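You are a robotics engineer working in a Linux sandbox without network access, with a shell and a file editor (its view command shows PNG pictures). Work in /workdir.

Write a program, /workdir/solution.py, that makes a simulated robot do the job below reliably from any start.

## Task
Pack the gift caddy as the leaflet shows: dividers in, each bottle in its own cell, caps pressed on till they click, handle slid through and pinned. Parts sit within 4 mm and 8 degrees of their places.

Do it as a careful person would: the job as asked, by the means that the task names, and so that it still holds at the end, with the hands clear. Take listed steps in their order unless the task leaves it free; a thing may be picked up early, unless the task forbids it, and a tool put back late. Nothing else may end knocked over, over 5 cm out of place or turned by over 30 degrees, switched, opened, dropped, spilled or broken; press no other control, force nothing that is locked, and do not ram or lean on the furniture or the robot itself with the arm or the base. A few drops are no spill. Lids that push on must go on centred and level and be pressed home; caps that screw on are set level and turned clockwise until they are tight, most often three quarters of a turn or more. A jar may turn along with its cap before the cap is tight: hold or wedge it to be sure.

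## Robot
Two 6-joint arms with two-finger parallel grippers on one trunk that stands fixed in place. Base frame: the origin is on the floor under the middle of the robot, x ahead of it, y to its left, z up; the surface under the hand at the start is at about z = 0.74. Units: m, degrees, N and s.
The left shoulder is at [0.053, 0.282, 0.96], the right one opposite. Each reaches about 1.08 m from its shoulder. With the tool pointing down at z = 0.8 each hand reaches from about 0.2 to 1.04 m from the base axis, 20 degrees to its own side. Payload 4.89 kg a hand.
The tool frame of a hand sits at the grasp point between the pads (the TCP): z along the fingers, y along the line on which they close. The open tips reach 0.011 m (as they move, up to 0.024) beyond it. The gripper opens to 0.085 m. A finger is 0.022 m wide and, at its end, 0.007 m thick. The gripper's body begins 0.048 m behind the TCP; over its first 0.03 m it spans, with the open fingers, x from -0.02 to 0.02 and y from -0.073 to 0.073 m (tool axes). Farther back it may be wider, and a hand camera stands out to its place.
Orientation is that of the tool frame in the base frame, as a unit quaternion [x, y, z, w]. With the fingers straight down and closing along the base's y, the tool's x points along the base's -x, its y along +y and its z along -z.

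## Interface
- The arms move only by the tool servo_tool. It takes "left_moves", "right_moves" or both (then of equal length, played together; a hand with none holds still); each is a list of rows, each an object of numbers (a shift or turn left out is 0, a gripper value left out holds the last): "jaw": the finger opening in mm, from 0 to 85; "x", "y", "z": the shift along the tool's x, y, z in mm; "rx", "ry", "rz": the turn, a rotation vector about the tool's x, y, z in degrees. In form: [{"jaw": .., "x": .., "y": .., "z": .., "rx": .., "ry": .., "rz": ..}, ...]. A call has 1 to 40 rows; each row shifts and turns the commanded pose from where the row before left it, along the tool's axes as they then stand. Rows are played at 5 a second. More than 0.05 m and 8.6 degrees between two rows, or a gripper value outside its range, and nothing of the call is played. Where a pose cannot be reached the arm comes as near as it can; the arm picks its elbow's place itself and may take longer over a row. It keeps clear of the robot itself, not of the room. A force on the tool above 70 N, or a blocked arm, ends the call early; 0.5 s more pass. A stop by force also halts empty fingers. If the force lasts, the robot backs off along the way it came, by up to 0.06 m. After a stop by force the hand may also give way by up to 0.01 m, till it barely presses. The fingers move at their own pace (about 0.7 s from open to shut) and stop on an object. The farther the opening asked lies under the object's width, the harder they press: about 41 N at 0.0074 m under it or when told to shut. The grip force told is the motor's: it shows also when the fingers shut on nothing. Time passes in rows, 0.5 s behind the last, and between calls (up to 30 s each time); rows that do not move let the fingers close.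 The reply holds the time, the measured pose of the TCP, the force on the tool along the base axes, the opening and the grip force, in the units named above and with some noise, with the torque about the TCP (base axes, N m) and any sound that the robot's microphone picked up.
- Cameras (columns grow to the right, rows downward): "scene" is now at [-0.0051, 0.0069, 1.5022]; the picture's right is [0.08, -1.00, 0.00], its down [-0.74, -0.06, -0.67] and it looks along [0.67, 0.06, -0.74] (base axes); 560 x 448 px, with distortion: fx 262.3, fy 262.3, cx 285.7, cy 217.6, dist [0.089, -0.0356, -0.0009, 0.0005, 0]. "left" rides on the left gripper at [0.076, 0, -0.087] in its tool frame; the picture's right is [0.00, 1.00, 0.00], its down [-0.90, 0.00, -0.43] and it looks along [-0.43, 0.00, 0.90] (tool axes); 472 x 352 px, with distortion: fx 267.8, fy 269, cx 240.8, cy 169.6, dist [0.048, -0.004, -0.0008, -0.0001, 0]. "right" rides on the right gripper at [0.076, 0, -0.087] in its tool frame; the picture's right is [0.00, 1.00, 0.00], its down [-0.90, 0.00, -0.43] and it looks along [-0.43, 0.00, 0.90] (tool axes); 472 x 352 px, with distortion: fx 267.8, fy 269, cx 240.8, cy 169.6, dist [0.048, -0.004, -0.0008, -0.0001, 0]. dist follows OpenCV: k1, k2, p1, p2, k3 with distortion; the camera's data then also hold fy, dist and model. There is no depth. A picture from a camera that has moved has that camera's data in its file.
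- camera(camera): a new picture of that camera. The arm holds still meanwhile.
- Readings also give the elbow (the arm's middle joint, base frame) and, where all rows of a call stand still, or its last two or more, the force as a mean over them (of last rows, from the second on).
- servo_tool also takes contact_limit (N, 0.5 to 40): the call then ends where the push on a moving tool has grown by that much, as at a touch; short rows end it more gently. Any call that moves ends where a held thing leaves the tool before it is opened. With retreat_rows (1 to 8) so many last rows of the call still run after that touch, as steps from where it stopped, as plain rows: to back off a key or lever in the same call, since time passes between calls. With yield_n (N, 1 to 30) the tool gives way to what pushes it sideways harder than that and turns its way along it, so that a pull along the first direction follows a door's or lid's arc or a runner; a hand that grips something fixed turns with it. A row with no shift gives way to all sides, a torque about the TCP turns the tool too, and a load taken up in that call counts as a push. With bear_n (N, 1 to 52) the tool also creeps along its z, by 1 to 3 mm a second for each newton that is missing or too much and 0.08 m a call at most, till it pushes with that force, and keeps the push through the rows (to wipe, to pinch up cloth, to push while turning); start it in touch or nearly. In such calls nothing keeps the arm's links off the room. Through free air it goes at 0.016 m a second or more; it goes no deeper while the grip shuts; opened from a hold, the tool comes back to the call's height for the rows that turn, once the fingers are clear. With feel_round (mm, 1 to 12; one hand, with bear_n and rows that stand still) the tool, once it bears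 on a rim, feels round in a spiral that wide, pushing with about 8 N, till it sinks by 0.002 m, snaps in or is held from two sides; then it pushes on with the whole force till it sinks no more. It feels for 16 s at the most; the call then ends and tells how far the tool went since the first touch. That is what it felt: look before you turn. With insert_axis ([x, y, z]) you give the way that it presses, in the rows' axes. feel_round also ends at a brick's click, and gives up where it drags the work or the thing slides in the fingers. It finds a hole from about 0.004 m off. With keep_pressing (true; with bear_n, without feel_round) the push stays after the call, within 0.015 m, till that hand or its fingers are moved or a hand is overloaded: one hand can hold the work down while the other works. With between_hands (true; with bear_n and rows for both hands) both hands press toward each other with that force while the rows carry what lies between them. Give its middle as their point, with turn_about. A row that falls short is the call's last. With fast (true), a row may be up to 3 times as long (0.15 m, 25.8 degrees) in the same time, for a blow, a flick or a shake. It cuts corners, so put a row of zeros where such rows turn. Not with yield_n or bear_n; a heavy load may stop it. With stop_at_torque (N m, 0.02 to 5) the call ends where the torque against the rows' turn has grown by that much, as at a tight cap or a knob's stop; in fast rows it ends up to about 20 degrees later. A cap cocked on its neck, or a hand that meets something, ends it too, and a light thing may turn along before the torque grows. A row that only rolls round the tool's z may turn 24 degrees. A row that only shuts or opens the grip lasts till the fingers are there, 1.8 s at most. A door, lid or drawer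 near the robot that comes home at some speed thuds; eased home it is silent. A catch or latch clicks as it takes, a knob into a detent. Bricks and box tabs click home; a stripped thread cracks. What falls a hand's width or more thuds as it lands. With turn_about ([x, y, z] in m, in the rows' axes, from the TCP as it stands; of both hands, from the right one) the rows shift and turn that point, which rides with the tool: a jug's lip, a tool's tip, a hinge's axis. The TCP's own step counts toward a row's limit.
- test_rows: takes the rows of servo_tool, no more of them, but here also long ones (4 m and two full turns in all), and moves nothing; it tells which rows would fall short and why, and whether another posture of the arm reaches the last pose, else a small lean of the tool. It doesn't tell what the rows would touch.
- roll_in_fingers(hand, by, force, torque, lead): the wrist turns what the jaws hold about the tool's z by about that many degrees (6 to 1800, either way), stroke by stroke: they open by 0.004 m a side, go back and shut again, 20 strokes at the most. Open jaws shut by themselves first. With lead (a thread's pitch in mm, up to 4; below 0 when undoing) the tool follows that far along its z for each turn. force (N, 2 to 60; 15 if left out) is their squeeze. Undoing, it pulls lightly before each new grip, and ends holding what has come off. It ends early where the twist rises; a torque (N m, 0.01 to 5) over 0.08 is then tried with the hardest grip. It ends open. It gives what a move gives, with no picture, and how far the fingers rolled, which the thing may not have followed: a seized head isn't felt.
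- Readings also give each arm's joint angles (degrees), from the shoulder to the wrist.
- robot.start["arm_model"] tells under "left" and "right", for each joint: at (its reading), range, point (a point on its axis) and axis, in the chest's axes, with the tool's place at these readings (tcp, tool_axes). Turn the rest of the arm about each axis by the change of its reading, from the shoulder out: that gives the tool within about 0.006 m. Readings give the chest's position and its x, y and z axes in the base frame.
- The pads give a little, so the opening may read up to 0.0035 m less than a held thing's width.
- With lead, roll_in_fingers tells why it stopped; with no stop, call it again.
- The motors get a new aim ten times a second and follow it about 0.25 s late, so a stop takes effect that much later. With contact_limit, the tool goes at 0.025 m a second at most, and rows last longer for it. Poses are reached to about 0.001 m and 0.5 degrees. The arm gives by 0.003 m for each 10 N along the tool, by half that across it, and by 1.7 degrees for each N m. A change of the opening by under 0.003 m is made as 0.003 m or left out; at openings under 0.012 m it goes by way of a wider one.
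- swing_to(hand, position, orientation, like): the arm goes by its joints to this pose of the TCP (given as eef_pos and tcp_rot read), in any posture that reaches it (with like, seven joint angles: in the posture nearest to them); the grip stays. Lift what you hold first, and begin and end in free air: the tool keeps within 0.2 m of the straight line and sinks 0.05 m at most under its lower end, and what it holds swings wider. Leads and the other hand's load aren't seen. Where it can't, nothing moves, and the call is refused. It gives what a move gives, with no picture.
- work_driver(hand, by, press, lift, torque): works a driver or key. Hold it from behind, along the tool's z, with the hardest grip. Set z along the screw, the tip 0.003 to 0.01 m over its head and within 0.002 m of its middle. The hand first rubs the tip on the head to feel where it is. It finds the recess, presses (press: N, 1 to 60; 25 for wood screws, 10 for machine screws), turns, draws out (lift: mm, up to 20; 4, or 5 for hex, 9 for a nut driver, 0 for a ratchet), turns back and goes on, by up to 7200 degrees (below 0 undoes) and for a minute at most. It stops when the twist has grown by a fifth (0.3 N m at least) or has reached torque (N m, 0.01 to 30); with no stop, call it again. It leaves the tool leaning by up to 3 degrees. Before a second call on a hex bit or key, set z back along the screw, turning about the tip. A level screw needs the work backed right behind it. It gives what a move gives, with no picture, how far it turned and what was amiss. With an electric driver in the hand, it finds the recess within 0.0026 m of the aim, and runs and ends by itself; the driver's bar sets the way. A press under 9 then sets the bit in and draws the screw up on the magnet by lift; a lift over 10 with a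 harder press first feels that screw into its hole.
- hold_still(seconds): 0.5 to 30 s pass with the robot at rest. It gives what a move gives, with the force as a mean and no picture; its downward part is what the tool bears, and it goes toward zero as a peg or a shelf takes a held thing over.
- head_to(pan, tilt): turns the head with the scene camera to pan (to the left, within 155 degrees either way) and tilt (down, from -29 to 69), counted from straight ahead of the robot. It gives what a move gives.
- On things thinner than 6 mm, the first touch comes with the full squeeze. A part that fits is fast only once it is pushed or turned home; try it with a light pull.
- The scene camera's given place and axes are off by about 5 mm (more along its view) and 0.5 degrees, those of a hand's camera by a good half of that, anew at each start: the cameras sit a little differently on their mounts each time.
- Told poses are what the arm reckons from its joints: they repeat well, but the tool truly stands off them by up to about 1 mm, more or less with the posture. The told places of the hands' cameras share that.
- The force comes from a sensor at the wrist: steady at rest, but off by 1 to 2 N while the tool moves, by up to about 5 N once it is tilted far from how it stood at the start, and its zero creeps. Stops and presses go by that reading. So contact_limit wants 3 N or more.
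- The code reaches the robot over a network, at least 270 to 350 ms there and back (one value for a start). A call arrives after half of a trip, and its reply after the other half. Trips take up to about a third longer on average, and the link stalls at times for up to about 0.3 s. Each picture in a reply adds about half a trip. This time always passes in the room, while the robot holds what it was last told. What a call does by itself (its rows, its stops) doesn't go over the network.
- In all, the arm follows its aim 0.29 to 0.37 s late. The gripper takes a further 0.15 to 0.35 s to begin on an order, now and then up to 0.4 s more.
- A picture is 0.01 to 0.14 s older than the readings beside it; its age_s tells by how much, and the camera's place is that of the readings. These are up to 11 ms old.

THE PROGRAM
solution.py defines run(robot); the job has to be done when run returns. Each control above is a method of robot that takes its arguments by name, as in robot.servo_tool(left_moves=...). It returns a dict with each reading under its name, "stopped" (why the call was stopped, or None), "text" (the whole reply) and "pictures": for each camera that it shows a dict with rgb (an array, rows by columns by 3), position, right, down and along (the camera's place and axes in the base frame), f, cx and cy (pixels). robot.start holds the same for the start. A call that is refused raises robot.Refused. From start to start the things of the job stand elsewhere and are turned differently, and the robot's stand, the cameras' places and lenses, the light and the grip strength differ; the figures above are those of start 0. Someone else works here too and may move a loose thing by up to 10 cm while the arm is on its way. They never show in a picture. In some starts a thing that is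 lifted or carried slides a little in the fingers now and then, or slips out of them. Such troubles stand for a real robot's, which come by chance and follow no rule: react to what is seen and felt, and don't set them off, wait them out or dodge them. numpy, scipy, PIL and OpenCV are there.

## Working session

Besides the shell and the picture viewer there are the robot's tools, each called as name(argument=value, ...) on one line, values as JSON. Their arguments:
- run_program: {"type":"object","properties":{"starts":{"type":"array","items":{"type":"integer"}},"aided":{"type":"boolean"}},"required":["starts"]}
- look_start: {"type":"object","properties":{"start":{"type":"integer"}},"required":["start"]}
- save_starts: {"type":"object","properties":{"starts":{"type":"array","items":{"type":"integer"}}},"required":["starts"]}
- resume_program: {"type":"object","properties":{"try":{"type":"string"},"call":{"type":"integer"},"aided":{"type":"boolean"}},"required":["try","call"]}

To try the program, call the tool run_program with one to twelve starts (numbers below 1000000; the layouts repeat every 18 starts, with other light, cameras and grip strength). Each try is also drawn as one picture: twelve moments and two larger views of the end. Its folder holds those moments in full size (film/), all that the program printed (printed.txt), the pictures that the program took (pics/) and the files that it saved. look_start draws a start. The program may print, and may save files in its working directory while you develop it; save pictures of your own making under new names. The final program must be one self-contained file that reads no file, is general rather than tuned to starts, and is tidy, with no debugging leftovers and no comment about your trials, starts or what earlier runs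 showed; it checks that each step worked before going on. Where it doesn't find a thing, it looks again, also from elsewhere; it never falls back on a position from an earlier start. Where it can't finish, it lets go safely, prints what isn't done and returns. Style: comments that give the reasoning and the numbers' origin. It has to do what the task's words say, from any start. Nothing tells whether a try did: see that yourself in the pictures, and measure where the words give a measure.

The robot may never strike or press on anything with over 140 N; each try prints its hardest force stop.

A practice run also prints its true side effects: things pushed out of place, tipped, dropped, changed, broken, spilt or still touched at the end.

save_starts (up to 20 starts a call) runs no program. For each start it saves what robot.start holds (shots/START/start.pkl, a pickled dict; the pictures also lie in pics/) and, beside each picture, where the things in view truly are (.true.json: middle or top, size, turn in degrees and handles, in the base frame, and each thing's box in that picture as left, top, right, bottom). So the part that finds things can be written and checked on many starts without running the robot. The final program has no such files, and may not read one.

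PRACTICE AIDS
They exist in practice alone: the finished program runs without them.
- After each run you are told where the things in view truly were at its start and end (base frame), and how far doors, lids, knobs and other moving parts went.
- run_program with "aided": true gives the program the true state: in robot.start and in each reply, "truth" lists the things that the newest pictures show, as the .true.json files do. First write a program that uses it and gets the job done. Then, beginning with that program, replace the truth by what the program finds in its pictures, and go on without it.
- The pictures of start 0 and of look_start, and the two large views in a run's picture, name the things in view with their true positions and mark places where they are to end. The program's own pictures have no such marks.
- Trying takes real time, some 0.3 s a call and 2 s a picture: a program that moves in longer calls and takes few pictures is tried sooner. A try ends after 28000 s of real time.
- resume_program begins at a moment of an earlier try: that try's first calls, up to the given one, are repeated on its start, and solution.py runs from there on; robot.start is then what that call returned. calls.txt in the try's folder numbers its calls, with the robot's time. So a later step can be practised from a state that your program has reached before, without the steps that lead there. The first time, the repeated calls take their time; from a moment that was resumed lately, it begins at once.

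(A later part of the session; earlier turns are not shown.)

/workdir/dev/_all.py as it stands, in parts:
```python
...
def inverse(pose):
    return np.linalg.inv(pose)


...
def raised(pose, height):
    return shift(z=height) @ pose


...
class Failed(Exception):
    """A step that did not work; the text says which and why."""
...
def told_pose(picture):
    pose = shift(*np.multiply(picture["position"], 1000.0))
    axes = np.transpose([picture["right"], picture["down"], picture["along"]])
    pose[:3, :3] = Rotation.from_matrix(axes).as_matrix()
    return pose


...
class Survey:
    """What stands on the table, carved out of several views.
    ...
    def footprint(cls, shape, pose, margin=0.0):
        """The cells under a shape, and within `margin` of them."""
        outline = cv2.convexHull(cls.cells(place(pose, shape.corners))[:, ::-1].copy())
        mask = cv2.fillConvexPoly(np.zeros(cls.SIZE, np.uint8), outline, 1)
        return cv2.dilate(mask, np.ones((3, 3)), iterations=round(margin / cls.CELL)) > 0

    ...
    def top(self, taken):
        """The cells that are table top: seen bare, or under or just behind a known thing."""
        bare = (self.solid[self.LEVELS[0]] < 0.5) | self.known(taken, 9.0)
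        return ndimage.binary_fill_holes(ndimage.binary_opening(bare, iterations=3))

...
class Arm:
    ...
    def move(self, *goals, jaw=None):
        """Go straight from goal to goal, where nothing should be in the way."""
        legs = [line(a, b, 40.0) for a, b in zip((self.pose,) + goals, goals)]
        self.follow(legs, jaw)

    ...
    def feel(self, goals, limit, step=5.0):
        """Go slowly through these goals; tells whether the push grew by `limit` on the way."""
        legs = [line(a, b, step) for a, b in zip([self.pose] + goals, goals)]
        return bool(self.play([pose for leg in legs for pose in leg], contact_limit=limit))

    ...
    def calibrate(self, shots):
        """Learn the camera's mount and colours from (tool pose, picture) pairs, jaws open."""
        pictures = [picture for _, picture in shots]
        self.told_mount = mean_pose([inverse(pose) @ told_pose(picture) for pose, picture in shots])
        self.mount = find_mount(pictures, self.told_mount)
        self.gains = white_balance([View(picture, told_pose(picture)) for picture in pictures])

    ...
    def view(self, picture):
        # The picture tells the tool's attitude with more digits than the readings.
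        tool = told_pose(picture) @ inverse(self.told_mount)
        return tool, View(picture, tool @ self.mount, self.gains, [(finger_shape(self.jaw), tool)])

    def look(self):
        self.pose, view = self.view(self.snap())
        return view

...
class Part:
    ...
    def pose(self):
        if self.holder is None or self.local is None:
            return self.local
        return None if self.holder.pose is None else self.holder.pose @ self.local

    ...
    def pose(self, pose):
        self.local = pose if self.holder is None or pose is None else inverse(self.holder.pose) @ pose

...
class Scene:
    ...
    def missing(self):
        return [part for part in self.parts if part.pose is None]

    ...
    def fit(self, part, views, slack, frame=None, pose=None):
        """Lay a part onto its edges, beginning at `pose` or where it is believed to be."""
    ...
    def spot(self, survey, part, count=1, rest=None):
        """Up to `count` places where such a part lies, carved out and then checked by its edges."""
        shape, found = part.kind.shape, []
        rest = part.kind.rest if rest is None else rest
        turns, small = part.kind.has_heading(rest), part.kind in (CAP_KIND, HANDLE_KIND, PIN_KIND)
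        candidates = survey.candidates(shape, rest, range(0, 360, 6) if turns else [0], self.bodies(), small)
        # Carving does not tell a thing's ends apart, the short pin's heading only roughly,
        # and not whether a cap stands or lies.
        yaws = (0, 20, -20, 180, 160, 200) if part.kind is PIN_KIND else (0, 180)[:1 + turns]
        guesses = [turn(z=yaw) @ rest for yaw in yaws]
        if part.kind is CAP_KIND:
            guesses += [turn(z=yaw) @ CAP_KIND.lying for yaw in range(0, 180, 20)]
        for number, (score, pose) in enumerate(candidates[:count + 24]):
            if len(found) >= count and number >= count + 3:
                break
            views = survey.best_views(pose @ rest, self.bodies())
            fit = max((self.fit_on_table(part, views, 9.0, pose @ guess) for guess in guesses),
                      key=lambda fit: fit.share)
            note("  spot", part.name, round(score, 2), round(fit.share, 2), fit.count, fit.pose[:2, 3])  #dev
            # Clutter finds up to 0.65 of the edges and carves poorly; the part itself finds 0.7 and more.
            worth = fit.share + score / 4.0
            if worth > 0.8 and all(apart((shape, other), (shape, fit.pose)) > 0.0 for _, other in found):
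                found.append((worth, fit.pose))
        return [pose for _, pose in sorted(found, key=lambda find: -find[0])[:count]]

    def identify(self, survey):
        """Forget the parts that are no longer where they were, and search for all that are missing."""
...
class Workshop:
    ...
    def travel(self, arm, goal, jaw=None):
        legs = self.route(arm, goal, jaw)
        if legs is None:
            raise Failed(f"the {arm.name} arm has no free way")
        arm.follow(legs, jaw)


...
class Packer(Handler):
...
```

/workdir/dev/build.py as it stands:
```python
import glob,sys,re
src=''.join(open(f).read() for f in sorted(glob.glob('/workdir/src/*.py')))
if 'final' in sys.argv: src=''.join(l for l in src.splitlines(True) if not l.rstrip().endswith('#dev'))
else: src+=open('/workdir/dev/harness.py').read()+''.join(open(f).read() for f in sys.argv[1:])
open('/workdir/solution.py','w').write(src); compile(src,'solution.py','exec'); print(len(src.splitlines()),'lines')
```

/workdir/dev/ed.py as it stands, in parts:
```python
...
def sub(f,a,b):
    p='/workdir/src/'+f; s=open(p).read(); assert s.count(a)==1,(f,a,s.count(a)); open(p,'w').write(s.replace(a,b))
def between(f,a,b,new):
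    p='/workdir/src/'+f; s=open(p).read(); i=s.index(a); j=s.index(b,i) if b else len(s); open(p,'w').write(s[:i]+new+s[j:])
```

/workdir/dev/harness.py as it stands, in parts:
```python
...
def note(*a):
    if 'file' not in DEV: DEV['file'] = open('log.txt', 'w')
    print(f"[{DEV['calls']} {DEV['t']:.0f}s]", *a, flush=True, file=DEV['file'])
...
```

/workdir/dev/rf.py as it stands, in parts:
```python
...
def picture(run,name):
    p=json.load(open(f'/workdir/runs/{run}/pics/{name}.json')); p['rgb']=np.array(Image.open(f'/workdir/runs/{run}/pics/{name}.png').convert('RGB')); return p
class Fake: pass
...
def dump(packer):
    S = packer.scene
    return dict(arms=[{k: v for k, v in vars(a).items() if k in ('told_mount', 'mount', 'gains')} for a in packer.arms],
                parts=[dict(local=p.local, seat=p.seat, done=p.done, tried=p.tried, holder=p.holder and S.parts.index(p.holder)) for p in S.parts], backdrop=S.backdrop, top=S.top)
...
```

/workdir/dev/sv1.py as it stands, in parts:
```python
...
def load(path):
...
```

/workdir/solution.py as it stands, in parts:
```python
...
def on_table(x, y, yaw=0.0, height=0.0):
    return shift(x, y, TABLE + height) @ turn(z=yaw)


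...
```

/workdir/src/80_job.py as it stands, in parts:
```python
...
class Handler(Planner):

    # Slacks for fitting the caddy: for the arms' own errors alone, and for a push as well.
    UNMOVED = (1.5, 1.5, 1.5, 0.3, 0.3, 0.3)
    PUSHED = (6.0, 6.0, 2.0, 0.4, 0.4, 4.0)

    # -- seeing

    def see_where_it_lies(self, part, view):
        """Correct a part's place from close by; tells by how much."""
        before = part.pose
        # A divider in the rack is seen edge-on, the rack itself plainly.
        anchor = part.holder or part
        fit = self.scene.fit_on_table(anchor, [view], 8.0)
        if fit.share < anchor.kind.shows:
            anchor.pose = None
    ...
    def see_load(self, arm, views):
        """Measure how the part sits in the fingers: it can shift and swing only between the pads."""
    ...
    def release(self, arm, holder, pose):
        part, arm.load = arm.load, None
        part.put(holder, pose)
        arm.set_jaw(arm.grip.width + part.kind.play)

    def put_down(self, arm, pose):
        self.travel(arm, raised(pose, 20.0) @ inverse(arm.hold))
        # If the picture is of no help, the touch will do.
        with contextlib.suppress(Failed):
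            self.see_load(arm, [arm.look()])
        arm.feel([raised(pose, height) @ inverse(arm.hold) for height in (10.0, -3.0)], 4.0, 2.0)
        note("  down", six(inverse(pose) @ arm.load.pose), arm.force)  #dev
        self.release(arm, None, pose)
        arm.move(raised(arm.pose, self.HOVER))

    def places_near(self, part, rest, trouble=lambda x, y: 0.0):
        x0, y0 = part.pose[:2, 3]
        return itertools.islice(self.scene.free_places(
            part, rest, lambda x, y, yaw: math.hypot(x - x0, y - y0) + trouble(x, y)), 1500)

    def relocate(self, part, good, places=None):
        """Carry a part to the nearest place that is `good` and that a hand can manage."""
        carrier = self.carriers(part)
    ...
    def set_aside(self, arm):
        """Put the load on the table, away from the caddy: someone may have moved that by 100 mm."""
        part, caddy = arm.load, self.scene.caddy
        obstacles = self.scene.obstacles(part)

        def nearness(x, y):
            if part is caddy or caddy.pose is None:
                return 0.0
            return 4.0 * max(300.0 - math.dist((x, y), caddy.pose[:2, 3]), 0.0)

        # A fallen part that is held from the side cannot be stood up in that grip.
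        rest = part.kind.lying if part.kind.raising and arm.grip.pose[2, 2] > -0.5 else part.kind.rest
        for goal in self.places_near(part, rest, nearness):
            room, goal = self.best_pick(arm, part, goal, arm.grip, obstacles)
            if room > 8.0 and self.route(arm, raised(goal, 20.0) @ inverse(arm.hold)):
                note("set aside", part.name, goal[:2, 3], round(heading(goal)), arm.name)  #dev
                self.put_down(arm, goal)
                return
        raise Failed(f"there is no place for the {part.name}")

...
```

save_starts(starts=[135,136,138,139,140,141,142,143,144,145,146,147,148,149,150])

```text
shots/135: start.pkl, pics/000_scene.true.json, pics/000_right.true.json, pics/000_left.true.json
shots/136: start.pkl, pics/000_scene.true.json, pics/000_right.true.json, pics/000_left.true.json
shots/138: start.pkl, pics/000_scene.true.json, pics/000_right.true.json, pics/000_left.true.json
shots/139: start.pkl, pics/000_scene.true.json, pics/000_right.true.json, pics/000_left.true.json
shots/140: start.pkl, pics/000_scene.true.json, pics/000_right.true.json, pics/000_left.true.json
shots/141: start.pkl, pics/000_scene.true.json, pics/000_right.true.json, pics/000_left.true.json
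shots/142: start.pkl, pics/000_scene.true.json, pics/000_right.true.json, pics/000_left.true.json
shots/143: start.pkl, pics/000_scene.true.json, pics/000_right.true.json, pics/000_left.true.json
shots/144: start.pkl, pics/000_scene.true.json, pics/000_right.true.json, pics/000_left.true.json
shots/145: start.pkl, pics/000_scene.true.json, pics/000_right.true.json, pics/000_left.true.json
shots/146: start.pkl, pics/000_scene.true.json, pics/000_right.true.json, pics/000_left.true.json
shots/147: start.pkl, pics/000_scene.true.json, pics/000_right.true.json, pics/000_left.true.json
shots/148: start.pkl, pics/000_scene.true.json, pics/000_right.true.json, pics/000_left.true.json
shots/149: start.pkl, pics/000_scene.true.json, pics/000_right.true.json, pics/000_left.true.json
shots/150: start.pkl, pics/000_scene.true.json, pics/000_right.true.json, pics/000_left.true.json
```

```bash
cd /workdir/dev && cat lib.py | head -30; python3 - <<'E'
from ed import *
sub('60_scene.py','''            worth = fit.share + score / 4.0
''','''            # It shows hundreds of edge points, whereas a handful in a hidden nook can all be met by chance.
            worth = fit.share * min(fit.count / 80.0, 1.0) + score / 4.0
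''')
E
cat > h33.py <<'E'
"""first surveys of saved runs: log all candidate fits"""
from rf import *
import _all
for run in sys.argv[1:]:
    out=f'/tmp/sv_{run}.pkl'
    n=run.split('start')[1]; r=Fake()
    r.start=pickle.load(open(f"/workdir/shots/{n}/start.pkl",'rb')) if os.path.exists(f"/workdir/shots/{n}") else pickle.load(open(f'/workdir/runs/{run}/readings.pkl','rb'))[0][2]
    P=Packer(r)
    names=[os.path.basename(f)[:-5] for f in sorted(glob.glob(f'/workdir/runs/{run}/pics/[0-9][0-9][0-9]_*t.json'))][:16]
    views=[]
    for a in P.arms:
        pics=[picture(run,n) for n in names if n.endswith(a.name)]
        told=inverse(a.pose)@told_pose(pics[0])
        a.calibrate([(told_pose(p)@inverse(told),p) for p in pics]); views+=[a.view(p)[1] for p in pics]
    L=[]; _all.note=lambda *a:L.append(a)
    S=P.scene; S.identify(Survey(views))
    pickle.dump((L,[(p.name,p.pose) for p in S.parts]),open(out,'wb'))
    print(run,[p.name for p in S.missing()],flush=True)
E
cd /workdir/runs; R=$(ls -d 027_* 032_* 033_* 034_* 040_* 046_*); cd ../dev; python3 -c "import rf"; (echo $R | OMP_NUM_THREADS=1 OPENBLAS_NUM_THREADS=1 xargs -n 36 -P 2 python3 h33.py > /tmp/h33.txt 2>&1 &) ; sleep 120; cat /tmp/h33.txt
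```

```text
import glob,pickle,sys,time
src=''.join(open(f).read() for f in sorted(glob.glob('/workdir/src/*.py')))
open('/workdir/dev/_all.py','w').write(src)
sys.path.insert(0,'/workdir/dev')
from _all import *
from PIL import Image, ImageDraw
np.set_printoptions(suppress=True,linewidth=200,precision=2)
def tcp_of(r,h):
    T=shift(*np.multiply(r[h+'_eef_pos'],1000)); T[:3,:3]=Rotation.from_quat(r[h+'_tcp_rot']).as_matrix(); return T
def six(T): return np.r_[T[:3,3],rotvec(T)]
def tile(ims,out,cols):
    ims=[Image.fromarray(i) if isinstance(i,np.ndarray) else i for i in ims]
    rows=[ims[i:i+cols] for i in range(0,len(ims),cols)]
    W=Image.new('RGB',(max(sum(i.width+3 for i in r) for r in rows),sum(max(i.height for i in r)+3 for r in rows)))
    y=0
    for r in rows:
        x=0
        for i in r: W.paste(i,(x,y)); x+=i.width+3
        y+=max(i.height for i in r)+3
    W.save(out)
def draw_fit(f,s=3,pad=14,size=None,vi=0):
    o=f.outlines[vi]; n0=sum(len(q.points) for q in f.outlines[:vi]); hits=f.hits[n0:n0+len(o.points)]
    uv=o.view.project(place(f.pose,o.points)); h,w=o.view.rgb.shape[:2]
    x0,y0=np.maximum(uv.min(0)-pad,0).astype(int); x1,y1=np.minimum(uv.max(0)+pad,(w,h)).astype(int)
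    if size: s=min(size[0]/(x1-x0),size[1]/(y1-y0))
    im=Image.fromarray(o.view.rgb[y0:y1,x0:x1]).resize((int((x1-x0)*s),int((y1-y0)*s)),Image.BICUBIC); d=ImageDraw.Draw(im)
    for (u,v),k in zip((uv-(x0,y0)+.5)*s,hits): d.rectangle([u-.7,v-.7,u+.7,v+.7],fill=(0,255,0) if k else (255,0,0))
    d.text((2,2),f'{f.share:.2f} {f.count}',fill=(255,255,0))
    return im
027_start80 []
034_start112 []
027_start81 []
034_start114 []
027_start82 []
034_start118 []
027_start83 []
```

```bash
cd /workdir && grep -h "  down" runs/0[23]*/log.txt | sed 's/.*down *\[//; s/\].*//' | awk '{print $3}' | sort -n | awk '{a[NR]=$1} END{print NR, a[1], a[int(NR*.1)], a[int(NR/2)], a[int(NR*.9)], a[NR-2], a[NR-1], a[NR]}'; sed -n 1,248p src/55_parts.py
```

```text
110 -3.1 -0.5 -0. 0.4 1.1 1.7 1.7


# ---------------------------------------------------------------------------
# The parts, how they are held and where the leaflet puts them
# ---------------------------------------------------------------------------

class Grip:
    """A way to hold a part that is `width` across, with `point` lying `bite` behind the fingertips."""

    def __init__(self, point, width, bite, yaw=0.0, lean=0.0, roll=0.0):
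        self.width = width
        self.pose = shift(*point) @ turn(x=roll) @ pointing_down(yaw, lean) @ shift(z=bite - reach_of_tips(width))


@dataclasses.dataclass(eq=False)
class Kind:
    shape: Shape
    twins: list            # turns that leave it looking the same
    rest: np.ndarray       # how it is set down on the table
    grips: list = ()       # those with which it can be packed, the best first
    spare: list = ()       # those for moving it about
    lying: np.ndarray = None  # how it lies when it has fallen on its side
    raising: list = ()     # the grips with which it can then be stood up
    way: list = ()         # its poses, seen from the seat, from above the gables to just short of touching
    entry: list = ()       # and on from there, to where it is let go
    beyond: float = 2.5    # how much farther the hand aims, to be sure of the end
    enough: float = 4.0    # if it sticks this near to the seat, it is in
    play: float = 8.0      # how much wider the jaws open to let go
    push: float = 8.0      # N at which a push on the way in is given up
    watched: bool = False  # its own hand's camera sees it end-on, so the other must help
    crown: tuple = None    # where a fingertip may press it home
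    shows: float = 0.6     # the least share of its edges that a picture of it shows

    @property
    def inward(self):
        """The direction in which it goes home, in its own frame."""
        return unit((self.entry[-1] - self.entry[-2])[:3, 3])

    def has_heading(self, pose):
        """Whether a turn on the table would show: on a round thing that stands, it does not."""
        return self.twins is not ALL_ROUND or bool(abs(pose[2, 2]) < 0.9)


def heights(*levels):
    return [shift(z=level) for level in levels]


def corner_first(x, z, tilt):
    """A short divider whose foremost lower corner lies so far from its place."""
    return shift(44.0 + x, 0.0, z) @ turn(y=tilt) @ shift(x=-44.0)


def bite_for(depth, lean):
    """The bite with which the leaning pads, with their round corners, reach `depth` below the point."""
    angle = math.radians(abs(lean))
    return 3.5 + (depth - 3.5 - 7.5 * math.sin(angle)) / math.cos(angle)


def end_grips(end):
    """Grips near the end of a fallen divider: by its edges if it lies flat, else by its faces."""
    return ([Grip((end - 14, 0, 25), DIVIDER_HEIGHT, bite_for(1.7, lean), yaw, lean, roll)
             for lean in (0, 20, -20) for yaw in (180, 0) for roll in (90, -90)]
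            + [Grip((end - 7, 0, 41 if lean < 90 else 9), 4, 8, yaw, lean if yaw == 0 else -lean)
               for lean in range(0, 181, 20) for yaw in (0, 180)]
            + [Grip((end - 7, 0, 25), 4, 8, yaw, lean) for yaw, lean in ((0, 90), (180, -90))])


HALF_TURNS = [np.eye(4), turn(z=180.0)]
ALL_ROUND = [turn(z=yaw) for yaw in range(0, 360, 15)]
LEANS = (0, 8, -8, 16, -16, 25, -25, 35, -35)
ACROSS = (90, -90, 115, -115)

# The caddy is carried by the top of a gable.
CADDY_KIND = Kind(CADDY, [np.eye(4)], np.eye(4), play=16.0, spare=[
    Grip((end * 73.0, 0, GABLE_TOP), 10, 24, yaw, lean)
    for lean in (0, 15, -15, 30) for end in (-1, 1) for yaw in (-90, 90)])
RACK_KIND = Kind(RACK, HALF_TURNS, np.eye(4))

# The hand is wider than the room between the gables.  These grips come from a search
# for the most clearance in the shapes above: the long divider is held near one end, so
# that the camera passes over the gable, and the short ones with the hand leaning out
# over the wall, where the gables are narrow.  Held firmly, they cannot be taken right
# down, and slide the last 10 mm in their grooves.
# The long divider has only 1 mm to spare between the gables; turned by 20 degrees, it has 4.
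LONG_KIND = Kind(LONG_DIVIDER, HALF_TURNS, np.eye(4), [Grip((43, 0, 40), 4, 11, 180, 14)], end_grips(67),
                 way=[shift(z=z) @ turn(z=20) for z in (172, 85, 58)] + heights(54),
                 entry=heights(42, 15, 10), beyond=0.0, enough=20.0, play=6.0, watched=True,
                 crown=(43, 0, DIVIDER_HEIGHT), shows=0.45)
# A short one has half a millimetre between the walls: one corner goes in first and finds its wall.
SHORT_KIND = Kind(SHORT_DIVIDER, HALF_TURNS, np.eye(4), [Grip((-23, 0, 40), 4, 9, 180, 43)], end_grips(44),
                  way=[corner_first(-3, z, 10) for z in (172, 80, 57)],
                  entry=[corner_first(*step) for step in (
                      (-3, 45, 10), (0.8, 44, 10), (1, 42, 3), (0.6, 38, 0), (0.6, 15, 0), (0.6, 10, 0))],
                  beyond=0.0, enough=20.0, play=6.0, watched=True, crown=(-23, 0, DIVIDER_HEIGHT))
# A bottle or a cap that has fallen on its side is stood up with the hand leaning 45 degrees
# toward its top.  From straight above it can only be moved as it lies.
NECK_GRIPS = [Grip((0, 0, 114), 18, 11, 0, lean) for lean in LEANS]
BOTTLE_KIND = Kind(BOTTLE, ALL_ROUND, np.eye(4), NECK_GRIPS,
                   NECK_GRIPS + [Grip((0, 0, z), width, 11, 0, lean)
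                                 for z, width in ((48, 40), (25, 40), (110, 18)) for lean in ACROSS],
                   shift(-48, 0, 20) @ turn(y=90), [Grip((0, 0, 58), 40, 12, 0, lean) for lean in (45, -45)],
                   way=heights(180, 110, 105, 57), entry=heights(41, 5, 0), enough=12.0, shows=0.5)
# A cap is stood up with the camera facing its top, to see that this is not its hollow.  One that
# has fallen on its head is first laid on its side, with the hand leaning toward its foot; one
# that has rolled against something is taken by its ends.
# To go on, it is first held 25 mm to the far side, where it does not hide the bottle's mouth.
# It comes to rest 3 mm short of its click; caught on the mouth, it would be 15 mm short.
CAP_GRIPS = [Grip((0, 0, 14), 25, bite_for(11.5, lean), 0, lean) for lean in LEANS]
CAP_KIND = Kind(CAP, ALL_ROUND, np.eye(4), CAP_GRIPS,
                CAP_GRIPS + [Grip((0, 0, 10), 25, 7, 0, lean) for lean in ACROSS]
                + [Grip((0, 0, 7), 25, 6, 0, lean) for lean in (135, -135)]
                + [Grip((0, 0, 10), CAP_HEIGHT, 7, roll=roll) for roll in (90, -90)],
                shift(-10, 0, 12.5) @ turn(y=90), [Grip((0, 0, 13), 25, 6, 0, 45)],
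                way=[shift(25, 0, 64)] + heights(62, 24), entry=heights(12, 5, 0), enough=8.0, play=6.0,
                crown=(0, 0, CAP_HEIGHT))
# Leaning back a little, the camera sees along the handle to the caddy.  In both gables and
# the hand at once the handle may bind; with 8 mm of its tip in the far one, it can be let go
# and pushed on.  The full caddy (13 N) would tip at 7 N.
HANDLE_KIND = Kind(HANDLE, [np.eye(4), turn(x=180.0)], shift(z=8),
                   [Grip((-91, 0, 0), 32, 3, 0, lean) for lean in (-15, -25, -5)],
                   [Grip((x, 0, 0), 16, 3.5, yaw, lean)
                    for lean in (0, 20, -20) for x in (-10, -50, 30) for yaw in (0, 180)],
                   way=[shift(-200, 0, 35), shift(x=-195), shift(x=-183)],
                   entry=[shift(x=x) for x in (-167, -5, 0)],
                   enough=24.0, push=5.0, watched=True, crown=(-100, 0, 0))
# Leaning 45 degrees, the hand takes the pin lying and sets it upright.  With the pads on the
# whole length of its head it cannot swing; held farther back, it can go in from over the gable.
# Close beside something, it can still be taken by its ends.  Its brass flanks mirror the table.
PIN_KIND = Kind(PIN, [turn(x=roll) for roll in range(0, 360, 15)], shift(z=9),
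                [Grip((x, 0, 0), 18, 1, 180, 45) for x in (-13, -19)],
                [Grip((-19, 0, 0), 18, bite_for(6.0, lean), yaw, lean)
                 for lean in (0, 20, -20, 45, -45) for yaw in (0, 180)]
                + [Grip((0, 0, 0), 52, 5, yaw) for yaw in (-90, 90)],
                way=[shift(x=x) for x in (-50, -35, -27)], entry=[shift(x=x) for x in (-11, -5, 0)],
                watched=True, crown=(-26, 0, 0), shows=0.5)


@dataclasses.dataclass(eq=False)
class Part:
    name: str
    kind: Kind
    base: "Part" = None       # the part that takes it
    seat: np.ndarray = None   # its place in that part's frame
    holder: object = None     # the hand or the part that carries it now; None is the table
    local: np.ndarray = None  # its pose in the holder's frame; None while it is not found
    tried: bool = False       # it has been taken up to be packed
    done: bool = False

    @property
    def pose(self):
        if self.holder is None or self.local is None:
            return self.local
        return None if self.holder.pose is None else self.holder.pose @ self.local

    @pose.setter
    def pose(self, pose):
        self.local = pose if self.holder is None or pose is None else inverse(self.holder.pose) @ pose

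    def put(self, holder, pose):
        self.holder = holder
        self.pose = pose

    def rides_on(self, other):
        return self is other or isinstance(self.holder, Part) and self.holder.rides_on(other)

    @property
    def body(self):
        return self.kind.shape, self.pose

    @property
    def short_by(self):
        """How far it has still to go to its seat."""
        return (inverse(self.pose) @ self.base.pose @ self.seat)[:3, 3] @ self.kind.inward

    def way_in(self, seat):
        """Its poses on the way in and through the entry."""
        way = [seat @ offset for offset in self.kind.way + self.kind.entry]
        if self.kind is BOTTLE_KIND:
            # The end cells leave 2 mm to the gables, so their bottles come in 7 mm from them.
            way[:2] = [shift(x=-0.15 * seat[0, 3]) @ pose for pose in way[:2]]
        return [self.base.pose @ pose for pose in way]


# The bottles' cells as the leaflet shows them, back row first, and the hue of each label
# as label_votes measures it.
CELLS = {"blue": (-46.0, 23.2), "green": (0.0, 23.2), "white": (46.0, 23.2),
         "purple": (-46.0, -23.2), "red": (0.0, -23.2), "yellow": (46.0, -23.2)}
HUES = {"blue": -132.0, "green": 168.0, "purple": -70.0, "red": 32.0, "yellow": 86.0}


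def surface_colours(pose, points, normals, views, others, grazing=0.3):
    """The colours at these points of a thing, wherever a view faces them more than grazing."""
    points, normals = place(pose, points), normals @ pose[:3, :3].T
    colours = [np.zeros((0, 3))]
    for view in views:
        facing = points[(unit(view.eye - points) * normals).sum(1) > grazing]
        facing = facing[view.sees(facing, others)]
        if len(facing):
            colours.append(sample(view.colour, view.project(facing)))
    return np.concatenate(colours)


def label_votes(pose, views, others):
    """For each of CELLS, the share of a bottle's label that speaks for this colour."""
    points = np.array(lathe(*[(20, z) for z in range(18, 66, 6)], sides=36))
    red, green, blue = np.log(surface_colours(pose, points, unit(points * (1, 1, 0)), views, others) + 10.0).T
    # A glaring picture makes a colour paler, but leaves its hue.  Tinted white stays under 0.2.
    chroma = (red - green) / math.sqrt(2.0) + 1j * (red + green - 2.0 * blue) / math.sqrt(6.0)
    hues, count = np.angle(chroma[np.abs(chroma) > 0.2], deg=True), len(chroma) + 20.0
    # Up to half of any label is a white panel.
    white = (len(chroma) - len(hues)) / count - 0.55
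    return [np.sum(np.abs(wrap(hues - HUES[name])) < 22.0) / count if name in HUES else white for name in CELLS]


def stands_dark(shape, pose, views, others, green=90.0):
    """Whether a divider, darker than `green`, stands here; by its edges alone, an empty slot would pass.

    In the open its wood has a green value of 50, the rack and the table one of 130 and more.
    """
    end = shape.corners[:, 0].max() - 4.0
    points = np.array(box(np.linspace(-end, end, 24), (-2, 2), range(28, 43, 3)))
    colours = surface_colours(pose, points, unit(points * (0, 1, 0)), views, others, 0.12)
    # An empty slot darkens up to 0.6 of the points, a short divider 0.75 of the long one's.
    return np.sum(colours[:, 1] < green) > 0.85 * len(colours)


def wrong_way_round(pose, view):
    """Whether a close picture shows a cap's hollow at the top of this pose, or none at its foot."""
    for end, side in ((0.0, -1), (CAP_HEIGHT, 1)):
        inner, rim = (surface_colours(pose, np.array(lathe((radius, end))), np.tile((0, 0, side), (48, 1)), [view], ())
                      for radius in (7.0, 10.8))
        if min(len(inner), len(rim)) > 30:
            note("   cap end", side, np.median(inner[:, 1]), np.median(rim[:, 1]))  #dev
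            # The top is as bright in its middle as at its rim; the hollow has 0.6 of that at most.
            return (np.median(inner[:, 1]) < 0.8 * np.median(rim[:, 1])) == (side > 0)
    return False


def label_in_front(pose, views, others):
    """Whether the caddy's red label is on the -y side of this pose (None: not seen)."""
    votes = []
    for side in (-1.0, 1.0):
        points = np.array(box(range(-42, 43, 4), (side * 50.5,), range(15, 47, 4)))
        colours = surface_colours(pose, points, np.tile((0, side, 0), (len(points), 1)), views, others)
        if len(colours) > 40:
            # Green over red is about 0.45 on the label and 0.72 on the wood.
            votes.append((np.median(colours[:, 1] / (colours[:, 0] + 1.0)) - 0.6) * side)
    return sum(votes) > 0.0 if abs(sum(votes)) > 0.06 else None
```

```bash
cd /workdir/dev && python3 - <<'E'
from ed import *
between('80_job.py','    def put_down(self','    def places_near(','''    def put_down(self, arm, pose):
        part = arm.load
        self.travel(arm, raised(pose, self.LANDING) @ inverse(arm.hold))
        # If the picture is of no help, the touch will do.
        with contextlib.suppress(Failed):
            self.see_load(arm, [arm.look()])
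        arm.feel([raised(pose, height) @ inverse(arm.hold) for height in (10.0, -3.0)], 4.0, 2.0)
        note("  down", six(inverse(pose) @ arm.load.pose), arm.force)  #dev
        # The bare table is met within 3 mm of its height; the smallest loose part is 16 mm high.
        if part.pose[2, 3] - pose[2, 3] > 10.0:
            self.scene.top[Survey.footprint(part.kind.shape, pose)] = False
            arm.move(raised(arm.pose, self.LANDING))
            raise Failed(f"something lies under the {part.name}")
        self.release(arm, None, pose)
        arm.move(raised(arm.pose, self.HOVER))

''')
sub('80_job.py','raised(goal, 20.0) @ inverse(arm.hold)','raised(goal, self.LANDING) @ inverse(arm.hold)')
sub('80_job.py','''    PUSHED = (6.0, 6.0, 2.0, 0.4, 0.4, 4.0)
''','''    PUSHED = (6.0, 6.0, 2.0, 0.4, 0.4, 4.0)
    # A load feels its way down from this height, which is above a lying cap's.
    LANDING = 30.0
''')
E
sleep 540; wc -l /tmp/h33.txt; grep -v '\[\]' /tmp/h33.txt
```

```text
44 /tmp/h33.txt
```

```bash
sleep 420; wc -l /tmp/h33.txt; grep -v '\[\]' /tmp/h33.txt; cd /workdir; cat dev/resume.py dev/harness.py dev/x_stop.py
```

```text
72 /tmp/h33.txt
"""resume.py RUN STEP : build solution.py so that it goes on from that checkpoint"""
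import sys,glob,pickle,base64,zlib,subprocess,re
run,step=sys.argv[1],int(sys.argv[2]); d=f'/workdir/runs/{run}'
f=glob.glob(f'{d}/state{step:02d}_call*.pkl')[0]; call=int(re.search(r'call(\d+)',f).group(1))
opts=dict(a.split('=') for a in sys.argv[3:] if '=' in a); sys.argv=[a for a in sys.argv if '=' not in a]; call=int(opts.get('call',call))
log=pickle.load(open((glob.glob(d+'/readings.pkl')+glob.glob(d+'/log.pkl')+['/workdir/runs/010_start0/log.pkl'])[0],'rb')); base=log[0][1].get('base',0)
start={k:v for k,v in log[0][2].items() if k not in('pictures','truth')}
last={k:v for k,v in [r for n,kw,r in log[:call-base+1] if 'left_eef_pos' in r][-1].items() if k not in('pictures','truth')}
blob=base64.b64encode(zlib.compress(pickle.dumps((start,last,pickle.load(open(f,'rb')))))).decode()
open('/workdir/dev/_resume.py','w').write(f'''
import zlib
def _run(robot):
    start,last,state=pickle.loads(zlib.decompress(base64.b64decode("{blob}")))
    last=robot.robot.hold_still(seconds=0.5) if {len(log)==1 or not glob.glob(d+'/*[sg].pkl')} else last
    robot.start=dict(start,**{{k:v for k,v in last.items()}}); DEV['log'][0]=('start',dict(base={call}),robot.start); DEV['calls']={call}
    packer=Packer(robot); restore(packer,state)
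    DEV['step']={step}-1
    for i in [{opts.get('lost','')}]: packer.scene.parts[i].put(None,None); packer.scene.parts[i].tried=True
    for step in packer.steps()[{step}:]:
        checkpoint(packer); packer.persist(step)
''')
subprocess.run(['python3','/workdir/dev/build.py','/workdir/dev/_resume.py']+sys.argv[3:]); print('resume',run,'call',call)


# ======================= development harness =======================
import pickle, time, os, re, io, base64, traceback
from PIL import Image, ImageDraw
np.set_printoptions(suppress=True, linewidth=200, precision=1)
DEV = dict(calls=0, t=0.0, fits=0, truth=None, log=[])
def six(T): return np.r_[T[:3, 3], rotvec(T)]
def note(*a):
    if 'file' not in DEV: DEV['file'] = open('log.txt', 'w')
    print(f"[{DEV['calls']} {DEV['t']:.0f}s]", *a, flush=True, file=DEV['file'])
def checkpoint(packer):
    number = DEV['step'] = DEV.get('step', -1) + 1
    note('=== step', number)
    robots = [packer.robot] + [a.robot for a in packer.arms]
    packer.robot = packer.arms[0].robot = packer.arms[1].robot = None
    try: pickle.dump(dump(packer), open(f"state{number:02d}_call{DEV['calls']}.pkl", 'wb'))
    finally: packer.robot, packer.arms[0].robot, packer.arms[1].robot = robots
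def dump(packer):
    S = packer.scene
    return dict(arms=[{k: v for k, v in vars(a).items() if k in ('told_mount', 'mount', 'gains')} for a in packer.arms],
                parts=[dict(local=p.local, seat=p.seat, done=p.done, tried=p.tried, holder=p.holder and S.parts.index(p.holder)) for p in S.parts], backdrop=S.backdrop, top=S.top)
def restore(packer, d):
    S = packer.scene
    for a, v in zip(packer.arms, d['arms']): vars(a).update(v)
    for p, v in zip(S.parts, d['parts']): vars(p).update(v); p.holder = None if v['holder'] is None else S.parts[v['holder']]
    S.backdrop, S.top = d['backdrop'], d['top']
def sounds(text): return [l for l in text.split('\n') if not re.match(r'(t:|stopped in|(left|right)[_ ](eef|tcp|wrist|grip|joint|elbow|mean)|chest|head|truth|(left|right) joints)', l)]
def draw_fit(f, k=0, size=(330, 270), pad=18):
    o = f.outlines[k]; hits = f.hits[sum(len(q.points) for q in f.outlines[:k]):][:len(o.points)] if f.count else np.zeros(len(o.points), bool)
    uv = o.view.project(place(f.pose, o.points)); h, w = o.view.rgb.shape[:2]
    x0, y0 = np.maximum(uv.min(0) - pad, 0).astype(int); x1, y1 = np.minimum(uv.max(0) + pad, (w, h)).astype(int)
    s = min(size[0] / (x1 - x0), size[1] / (y1 - y0))
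    im = Image.fromarray(o.view.rgb[y0:y1, x0:x1]).resize((int((x1 - x0) * s), int((y1 - y0) * s)), Image.BICUBIC); d = ImageDraw.Draw(im)
    for (u, v), k in zip((uv - (x0, y0) + .5) * s, hits): d.rectangle([u - .5, v - .5, u + .5, v + .5], fill=(0, 255, 0) if k else (255, 0, 0))
    d.text((2, 2), f"#{DEV['fits']} {f.share:.2f}", fill=(255, 255, 0))
    return im
def show(part, fit):
    DEV['fits'] += 1
    note(f"    fit{DEV['fits']} {part.name} {fit.share:.2f}/{fit.count} moved", six(inverse(part.pose) @ fit.pose), 'spread', fit.spread)
    try:
        os.makedirs('fits', exist_ok=True); ims = [draw_fit(fit, k) for k in range(len(fit.outlines))]
        W = Image.new('RGB', (sum(i.width for i in ims), max(i.height for i in ims)))
        for k, i in enumerate(ims): W.paste(i, (sum(j.width for j in ims[:k]), 0))
        W.save(f"fits/{DEV['fits']:03d}.png")
    except Exception as e: pass
class Spy:
    def __init__(self, robot): self.robot, self.start, self.Refused = robot, robot.start, robot.Refused; DEV['log'].append(('start', {}, robot.start))
    def __getattr__(self, name):
        def call(**kw):
            DEV['calls'] += 1
            r = getattr(self.robot, name)(**kw); DEV['t'] = r.get('t', DEV['t']); DEV['truth'] = r.get('truth', DEV['truth'])
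            DEV['log'].append((name, kw, r))
            s = sounds(r.get('text', '')) if name != 'camera' else []
            if s: note('   said', s)
            return r
        return call
_run = run
def run(robot):
    try: _run(Spy(robot))
    except Exception as e: note(traceback.format_exc()); print('EXC', repr(e)[:200], 'call', DEV['calls'])
    finally:
        if not DEV.get('replay'):
            pickle.dump(DEV['log'], open('log.pkl', 'wb'))
            pickle.dump([(n, kw, {k: v for k, v in r.items() if k != 'pictures'}) for n, kw, r in DEV['log']], open('readings.pkl', 'wb'))
def dev_look(packer):
    for c in ('left','right','scene'): packer.robot.camera(camera=c)

_steps = Packer.steps
Packer.steps = lambda self: _steps(self)[:5] + [self.clear_hands]
```

```bash
cd /workdir/dev && cat > h34.py <<'E'
import pickle,glob,numpy as np,collections
rows=collections.defaultdict(list); lay=collections.defaultdict(list)
for f in sorted(glob.glob('/tmp/sv_*.pkl')):
    L,parts=pickle.load(open(f,'rb')); n=int(f.split('start')[1][:-4])
    lay[n%18].append((n,parts))
    for a in L:
        if isinstance(a[0],str) and a[0].strip()=='spot':
            _,name,score,share,count,xy=a; kind=name.split()[-1]
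            true=any(p.split()[-1]==kind and np.hypot(*(q[:2,3]-xy))<3 for p,q in parts)
            near=any(p.split()[-1]==kind and np.hypot(*(q[:2,3]-xy))<25 for p,q in parts)
            if true or not near: rows[kind].append((n,true,score,share,count,*xy))
for k,r in rows.items():
    r=np.array(r,float); T=r[r[:,1]==1]; F=r[r[:,1]==0]
    old=lambda r:r[:,3]+r[:,2]/4; new=lambda r,c=80:r[:,3]*np.minimum(r[:,4]/c,1)+r[:,2]/4
    print(k,'true n',len(T),'min count',T[:,4].min(),'min worth',np.sort(new(T))[:3].round(2),'| false old',np.sort(old(F))[-4:].round(2),'new',np.sort(new(F))[-4:].round(2),'new200',np.sort(new(F,200))[-4:].round(2))
    if k in('cap','pin'): print(F[np.argsort(-new(F))[:8]].round(2).tolist())
E
python3 h34.py
```

```text
caddy true n 72 min count 1490.0 min worth [0.86 0.88 0.93] | false old [0.58 0.58 0.59 0.6 ] new [0.58 0.58 0.59 0.6 ] new200 [0.58 0.58 0.59 0.6 ]
rack true n 72 min count 615.0 min worth [0.99 1.02 1.02] | false old [0.8  0.81 0.81 0.83] new [0.8  0.81 0.81 0.83] new200 [0.8  0.81 0.81 0.83]
bottle true n 432 min count 750.0 min worth [0.8  0.84 0.85] | false old [0.62 0.63 0.64 0.64] new [0.62 0.63 0.64 0.64] new200 [0.62 0.63 0.64 0.64]
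handle true n 72 min count 1005.0 min worth [0.92 0.96 1.01] | false old [0.78 0.86 0.86 0.87] new [0.78 0.86 0.86 0.87] new200 [0.78 0.86 0.86 0.87]
cap true n 432 min count 478.0 min worth [0.92 0.92 0.92] | false old [0.84 1.09 1.11 1.12] new [0.76 0.77 0.81 0.84] new200 [0.75 0.76 0.77 0.81]
[[99.0, 0.0, 0.53, 0.71, 118.0, 985.04, -31.43], [81.0, 0.0, 0.48, 0.69, 231.0, 976.3, -44.0], [105.0, 0.0, 0.69, 0.6, 395.0, 641.81, 316.42], [117.0, 0.0, 0.48, 0.64, 129.0, 975.96, -39.15], [125.0, 0.0, 0.8, 0.56, 390.0, 571.21, 454.71], [135.0, 0.0, 0.35, 0.67, 139.0, 976.78, -44.11], [87.0, 0.0, 0.74, 0.57, 408.0, 641.2, 316.85], [122.0, 0.0, 0.45, 0.63, 240.0, 1130.82, 385.31]]
pin true n 72 min count 81.0 min worth [0.9  0.93 0.95] | false old [0.81 0.84 0.97 1.17] new [0.79 0.81 0.84 0.97] new200 [0.71 0.81 0.84 0.97]
[[145.0, 0.0, 0.93, 0.74, 711.0, 550.09, 496.97], [81.0, 0.0, 0.62, 0.68, 274.0, 991.58, -45.85], [143.0, 0.0, 0.75, 0.62, 363.0, 587.19, 453.35], [99.0, 0.0, 0.68, 0.62, 130.0, 986.33, -41.42], [99.0, 0.0, 0.59, 0.61, 175.0, 974.46, -32.11], [149.0, 0.0, 0.76, 0.52, 293.0, 469.69, 509.47], [89.0, 0.0, 0.8, 0.51, 402.0, 578.25, 476.94], [136.0, 0.0, 0.57, 0.56, 593.0, 1048.35, -138.25]]
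```

```bash
cd /workdir/dev && cat >> h34.py <<'E'
print()
for k,r in rows.items():
    r=np.array(r,float); T=r[r[:,1]==1]
    print(k,T[np.argsort(T[:,4])[:3]].round(2).tolist())
    # margins per start
    m=[]
    for n in set(r[:,0]):
        a=r[r[:,0]==n]; w=a[:,3]*np.minimum(a[:,4]/200,1)+a[:,2]/4
        m.append((round(w[a[:,1]==1].min()-w[a[:,1]==0].max(initial=0),2),int(n)))
    print('   least margins',sorted(m)[:5])
E
python3 h34.py | sed -n '9,$p'; cat /workdir/runs/046_start145/printed.txt
```

```text
caddy [[100.0, 1.0, 0.59, 0.71, 1490.0, 762.97, 52.01], [144.0, 1.0, 0.45, 0.77, 1715.0, 804.78, 104.64], [108.0, 1.0, 0.46, 0.83, 1763.0, 805.15, 104.02]]
   least margins [(np.float64(0.27), 100), (np.float64(0.4), 112), (np.float64(0.45), 125), (np.float64(0.46), 87), (np.float64(0.47), 130)]
rack [[110.0, 1.0, 0.86, 0.81, 615.0, 510.7, 305.55], [98.0, 1.0, 0.83, 0.87, 634.0, 562.14, 463.43], [120.0, 1.0, 0.88, 0.94, 637.0, 531.44, 437.17]]
   least margins [(np.float64(0.18), 112), (np.float64(0.28), 105), (np.float64(0.29), 119), (np.float64(0.3), 100), (np.float64(0.3), 146)]
bottle [[132.0, 1.0, 0.64, 0.76, 750.0, 480.03, -265.56], [123.0, 1.0, 0.65, 0.87, 871.0, 508.28, -318.62], [94.0, 1.0, 0.71, 0.9, 876.0, 521.86, -283.07]]
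   least margins [(np.float64(0.28), 102), (np.float64(0.33), 139), (np.float64(0.34), 112), (np.float64(0.36), 84), (np.float64(0.37), 114)]
handle [[91.0, 1.0, 0.63, 0.76, 1005.0, 915.39, 561.23], [127.0, 1.0, 0.62, 0.96, 1034.0, 915.12, 562.34], [93.0, 1.0, 0.93, 0.73, 1075.0, 747.47, 515.84]]
   least margins [(np.float64(0.22), 145), (np.float64(0.26), 96), (np.float64(0.28), 150), (np.float64(0.29), 114), (np.float64(0.31), 132)]
cap [[105.0, 1.0, 1.0, 0.67, 478.0, 748.7, -181.59], [125.0, 1.0, 0.94, 0.69, 478.0, 835.67, 59.15], [113.0, 1.0, 0.99, 0.71, 515.0, 748.98, -206.26]]
   least margins [(np.float64(0.15), 105), (np.float64(0.16), 125), (np.float64(0.21), 91), (np.float64(0.23), 141), (np.float64(0.28), 113)]
pin [[145.0, 1.0, 0.64, 0.92, 81.0, 970.8, -35.56], [113.0, 1.0, 0.92, 0.78, 528.0, 446.57, 498.0], [149.0, 1.0, 0.92, 0.84, 569.0, 445.8, 500.4]]
   least margins [(np.float64(-0.44), 145), (np.float64(0.16), 143), (np.float64(0.22), 81), (np.float64(0.29), 94), (np.float64(0.29), 150)]
Setback: the fingers missed the cap.
The caddy is packed.
```

```bash
cd /workdir/dev && python3 - <<'E'
from ed import *
sub('60_scene.py','''            # It shows hundreds of edge points, whereas a handful in a hidden nook can all be met by chance.
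            worth = fit.share * min(fit.count / 80.0, 1.0) + score / 4.0
''','''            # Even a cap shows over 400 edge points; the few in a half hidden nook can all be met by chance.
            worth = fit.share * min(fit.count / 200.0, 1.0) + score / 4.0
''')
from rf import *
f='/workdir/runs/046_start151/state01_call22.pkl'; d=pickle.load(open(f,'rb'))
for p in d['parts']:
    if p['local'] is not None and np.hypot(*(p['local'][:2,3]-(640,-140)))<5: p['local']=on_table(990,-178,0); print('hidden')
pickle.dump(d,open(f,'wb'))
E
cd ..; python3 dev/resume.py 046_start151 1 dev/x_stop.py
```

```text
hidden
2476 lines
resume 046_start151 call 22
```

resume_program(try="046_start151", call=22)

```text
start 151: the program ran to its end; ended at 292 s after 118 calls; force stops 0; side effects: none; picture: runs/050_start151/film.png
truly, at the start (base frame, m): gift caddy middle [0.881, -0.169, 0.825], turned -11.0 degrees; long divider middle [0.657, 0.335, 0.771], turned -109.0 degrees; short divider middle [0.624, 0.346, 0.771], turned -109.0 degrees; short divider middle [0.591, 0.358, 0.771], turned -109.0 degrees; purple soy miniature middle [0.896, 0.053, 0.802], turned 22.0 degrees; red chilli oil miniature middle [0.825, -0.329, 0.802], turned 110.0 degrees; yellow sesame oil miniature middle [0.605, 0.105, 0.802], turned 171.0 degrees; blue vinegar miniature middle [0.555, -0.16, 0.802], turned 119.0 degrees; green pepper oil miniature middle [0.89, -0.059, 0.802], turned -150.0 degrees; white rice wine miniature middle [0.732, -0.226, 0.802], turned -63.0 degrees; caddy handle middle [0.788, 0.438, 0.748], turned -108.0 degrees; handle pin middle [0.903, 0.452, 0.749], turned 1.0 degrees; gift cap middle [0.603, 0.004, 0.75], turned 158.0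 degrees; gift cap middle [0.763, 0.02, 0.75], turned 88.0 degrees; gift cap middle [0.621, 0.176, 0.75], turned -178.0 degrees; gift cap middle [0.716, 0.036, 0.75], turned 129.0 degrees
truly, at the end (base frame, m): gift caddy middle [0.7, -0.06, 0.825], turned -15.0 degrees; long divider middle [0.701, -0.06, 0.773], turned -14.0 degrees; short divider middle [0.723, -0.066, 0.773], turned -105.0 degrees; short divider middle [0.678, -0.055, 0.773], turned -105.0 degrees; purple soy miniature middle [0.896, 0.053, 0.802], turned 22.0 degrees; red chilli oil miniature middle [0.825, -0.329, 0.802], turned 110.0 degrees; yellow sesame oil miniature middle [0.605, 0.105, 0.802], turned 171.0 degrees; blue vinegar miniature middle [0.555, -0.16, 0.802], turned 119.0 degrees; green pepper oil miniature middle [0.89, -0.059, 0.802], turned -150.0 degrees; white rice wine miniature middle [0.732, -0.226, 0.802], turned -63.0 degrees; caddy handle middle [0.788, 0.438, 0.748], turned -108.0 degrees; handle pin middle [0.903, 0.452, 0.749], turned 1.0 degrees; gift cap middle [0.603, 0.004, 0.75], turned 158.0 degrees; gift cap middle [0.763, 0.02, 0.75], turned 88.0 degrees; gift cap middle [0.621, 0.176, 0.75], turned -178.0 degrees; gift cap middle [0.716, 0.036, 0.75], turned 129.0 degrees
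Setback: something lies under the caddy.
```

```bash
cd /workdir && grep -E "relocate|set aside|  down|TROUBLE|stop|spot cap|missing|seated" runs/050_start151/log.txt | cut -c1-170 | head -40; cp -r src src_051; python3 dev/build.py final && python3 dev/lint.py; cp solution.py final_051.py; diff final_046.py final_051.py
```

```text
[22 0s] relocate caddy [670. -90.] 15 right
[31 50s]    stop right stopped in row 9 (right hand): the force on the tool changed by as much as  [ 0.  -1.1 -2.2]
[31 50s]   down [-0.8 -1.  19.5 -0.1 -0.   0.1] [ 0.  -1.1 -2.2]
[32 51s] TROUBLE something lies under the caddy
[35 51s] set aside caddy [ 625. -300.] 105 right
[38 63s]    stop right stopped in row 18 (right hand): the force on the tool changed by as much as [ 0.8  0.  -2.6]
[38 63s]   down [ 0.2  0.3 -0.5 -0.   0.1  0.1] [ 0.8  0.  -2.6]
[63 96s]   spot cap 0.98 0.84 623 [ 639.8 -140. ]
[63 96s]   spot cap 0.47 0.38 237 [1103.5  -49.5]
[63 96s]   spot cap 0.45 0.0 0 [ 609. -411.]
[63 96s]   spot cap 0.44 0.0 0 [ 690. -471.]
[63 96s] survey: missing []
[63 96s] relocate caddy [700. -60.] -15 right
[72 130s]    stop right stopped in row 20 (right hand): the force on the tool changed by as much as [ 0.9  0.3 -2.3]
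[72 130s]   down [ 0.6  0.6  0.1 -0.  -0.1  0.3] [ 0.9  0.3 -2.3]
[95 181s]   seated long divider [-0.5 -0.3  0.2 -0.   0.  -0. ]
[116 234s]   seated short divider [ 0.5 -0.3 -0.2  0.  -0.   0. ]
[137 283s]   seated short divider [ 0.7  0.3 -0.3  0.   0.  -0. ]
2364 lines
[]
max line 119 trailing ws 0
1302c1302,1303
<             worth = fit.share + score / 4.0
---
>             # Even a cap shows over 400 edge points; the few in a half hidden nook can all be met by chance.
>             worth = fit.share * min(fit.count / 200.0, 1.0) + score / 4.0
1779a1781,1782
>     # A load feels its way down from this height, which is above a lying cap's.
>     LANDING = 30.0
1914c1917,1918
<         self.travel(arm, raised(pose, 20.0) @ inverse(arm.hold))
---
>         part = arm.load
>         self.travel(arm, raised(pose, self.LANDING) @ inverse(arm.hold))
1918a1923,1927
>         # The bare table is met within 3 mm of its height; the smallest loose part is 16 mm high.
>         if part.pose[2, 3] - pose[2, 3] > 10.0:
>             self.scene.top[Survey.footprint(part.kind.shape, pose)] = False
>             arm.move(raised(arm.pose, self.LANDING))
>             raise Failed(f"something lies under the {part.name}")
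2018c2027
<             if room > 8.0 and self.route(arm, raised(goal, 20.0) @ inverse(arm.hold)):
---
>             if room > 8.0 and self.route(arm, raised(goal, self.LANDING) @ inverse(arm.hold)):
```

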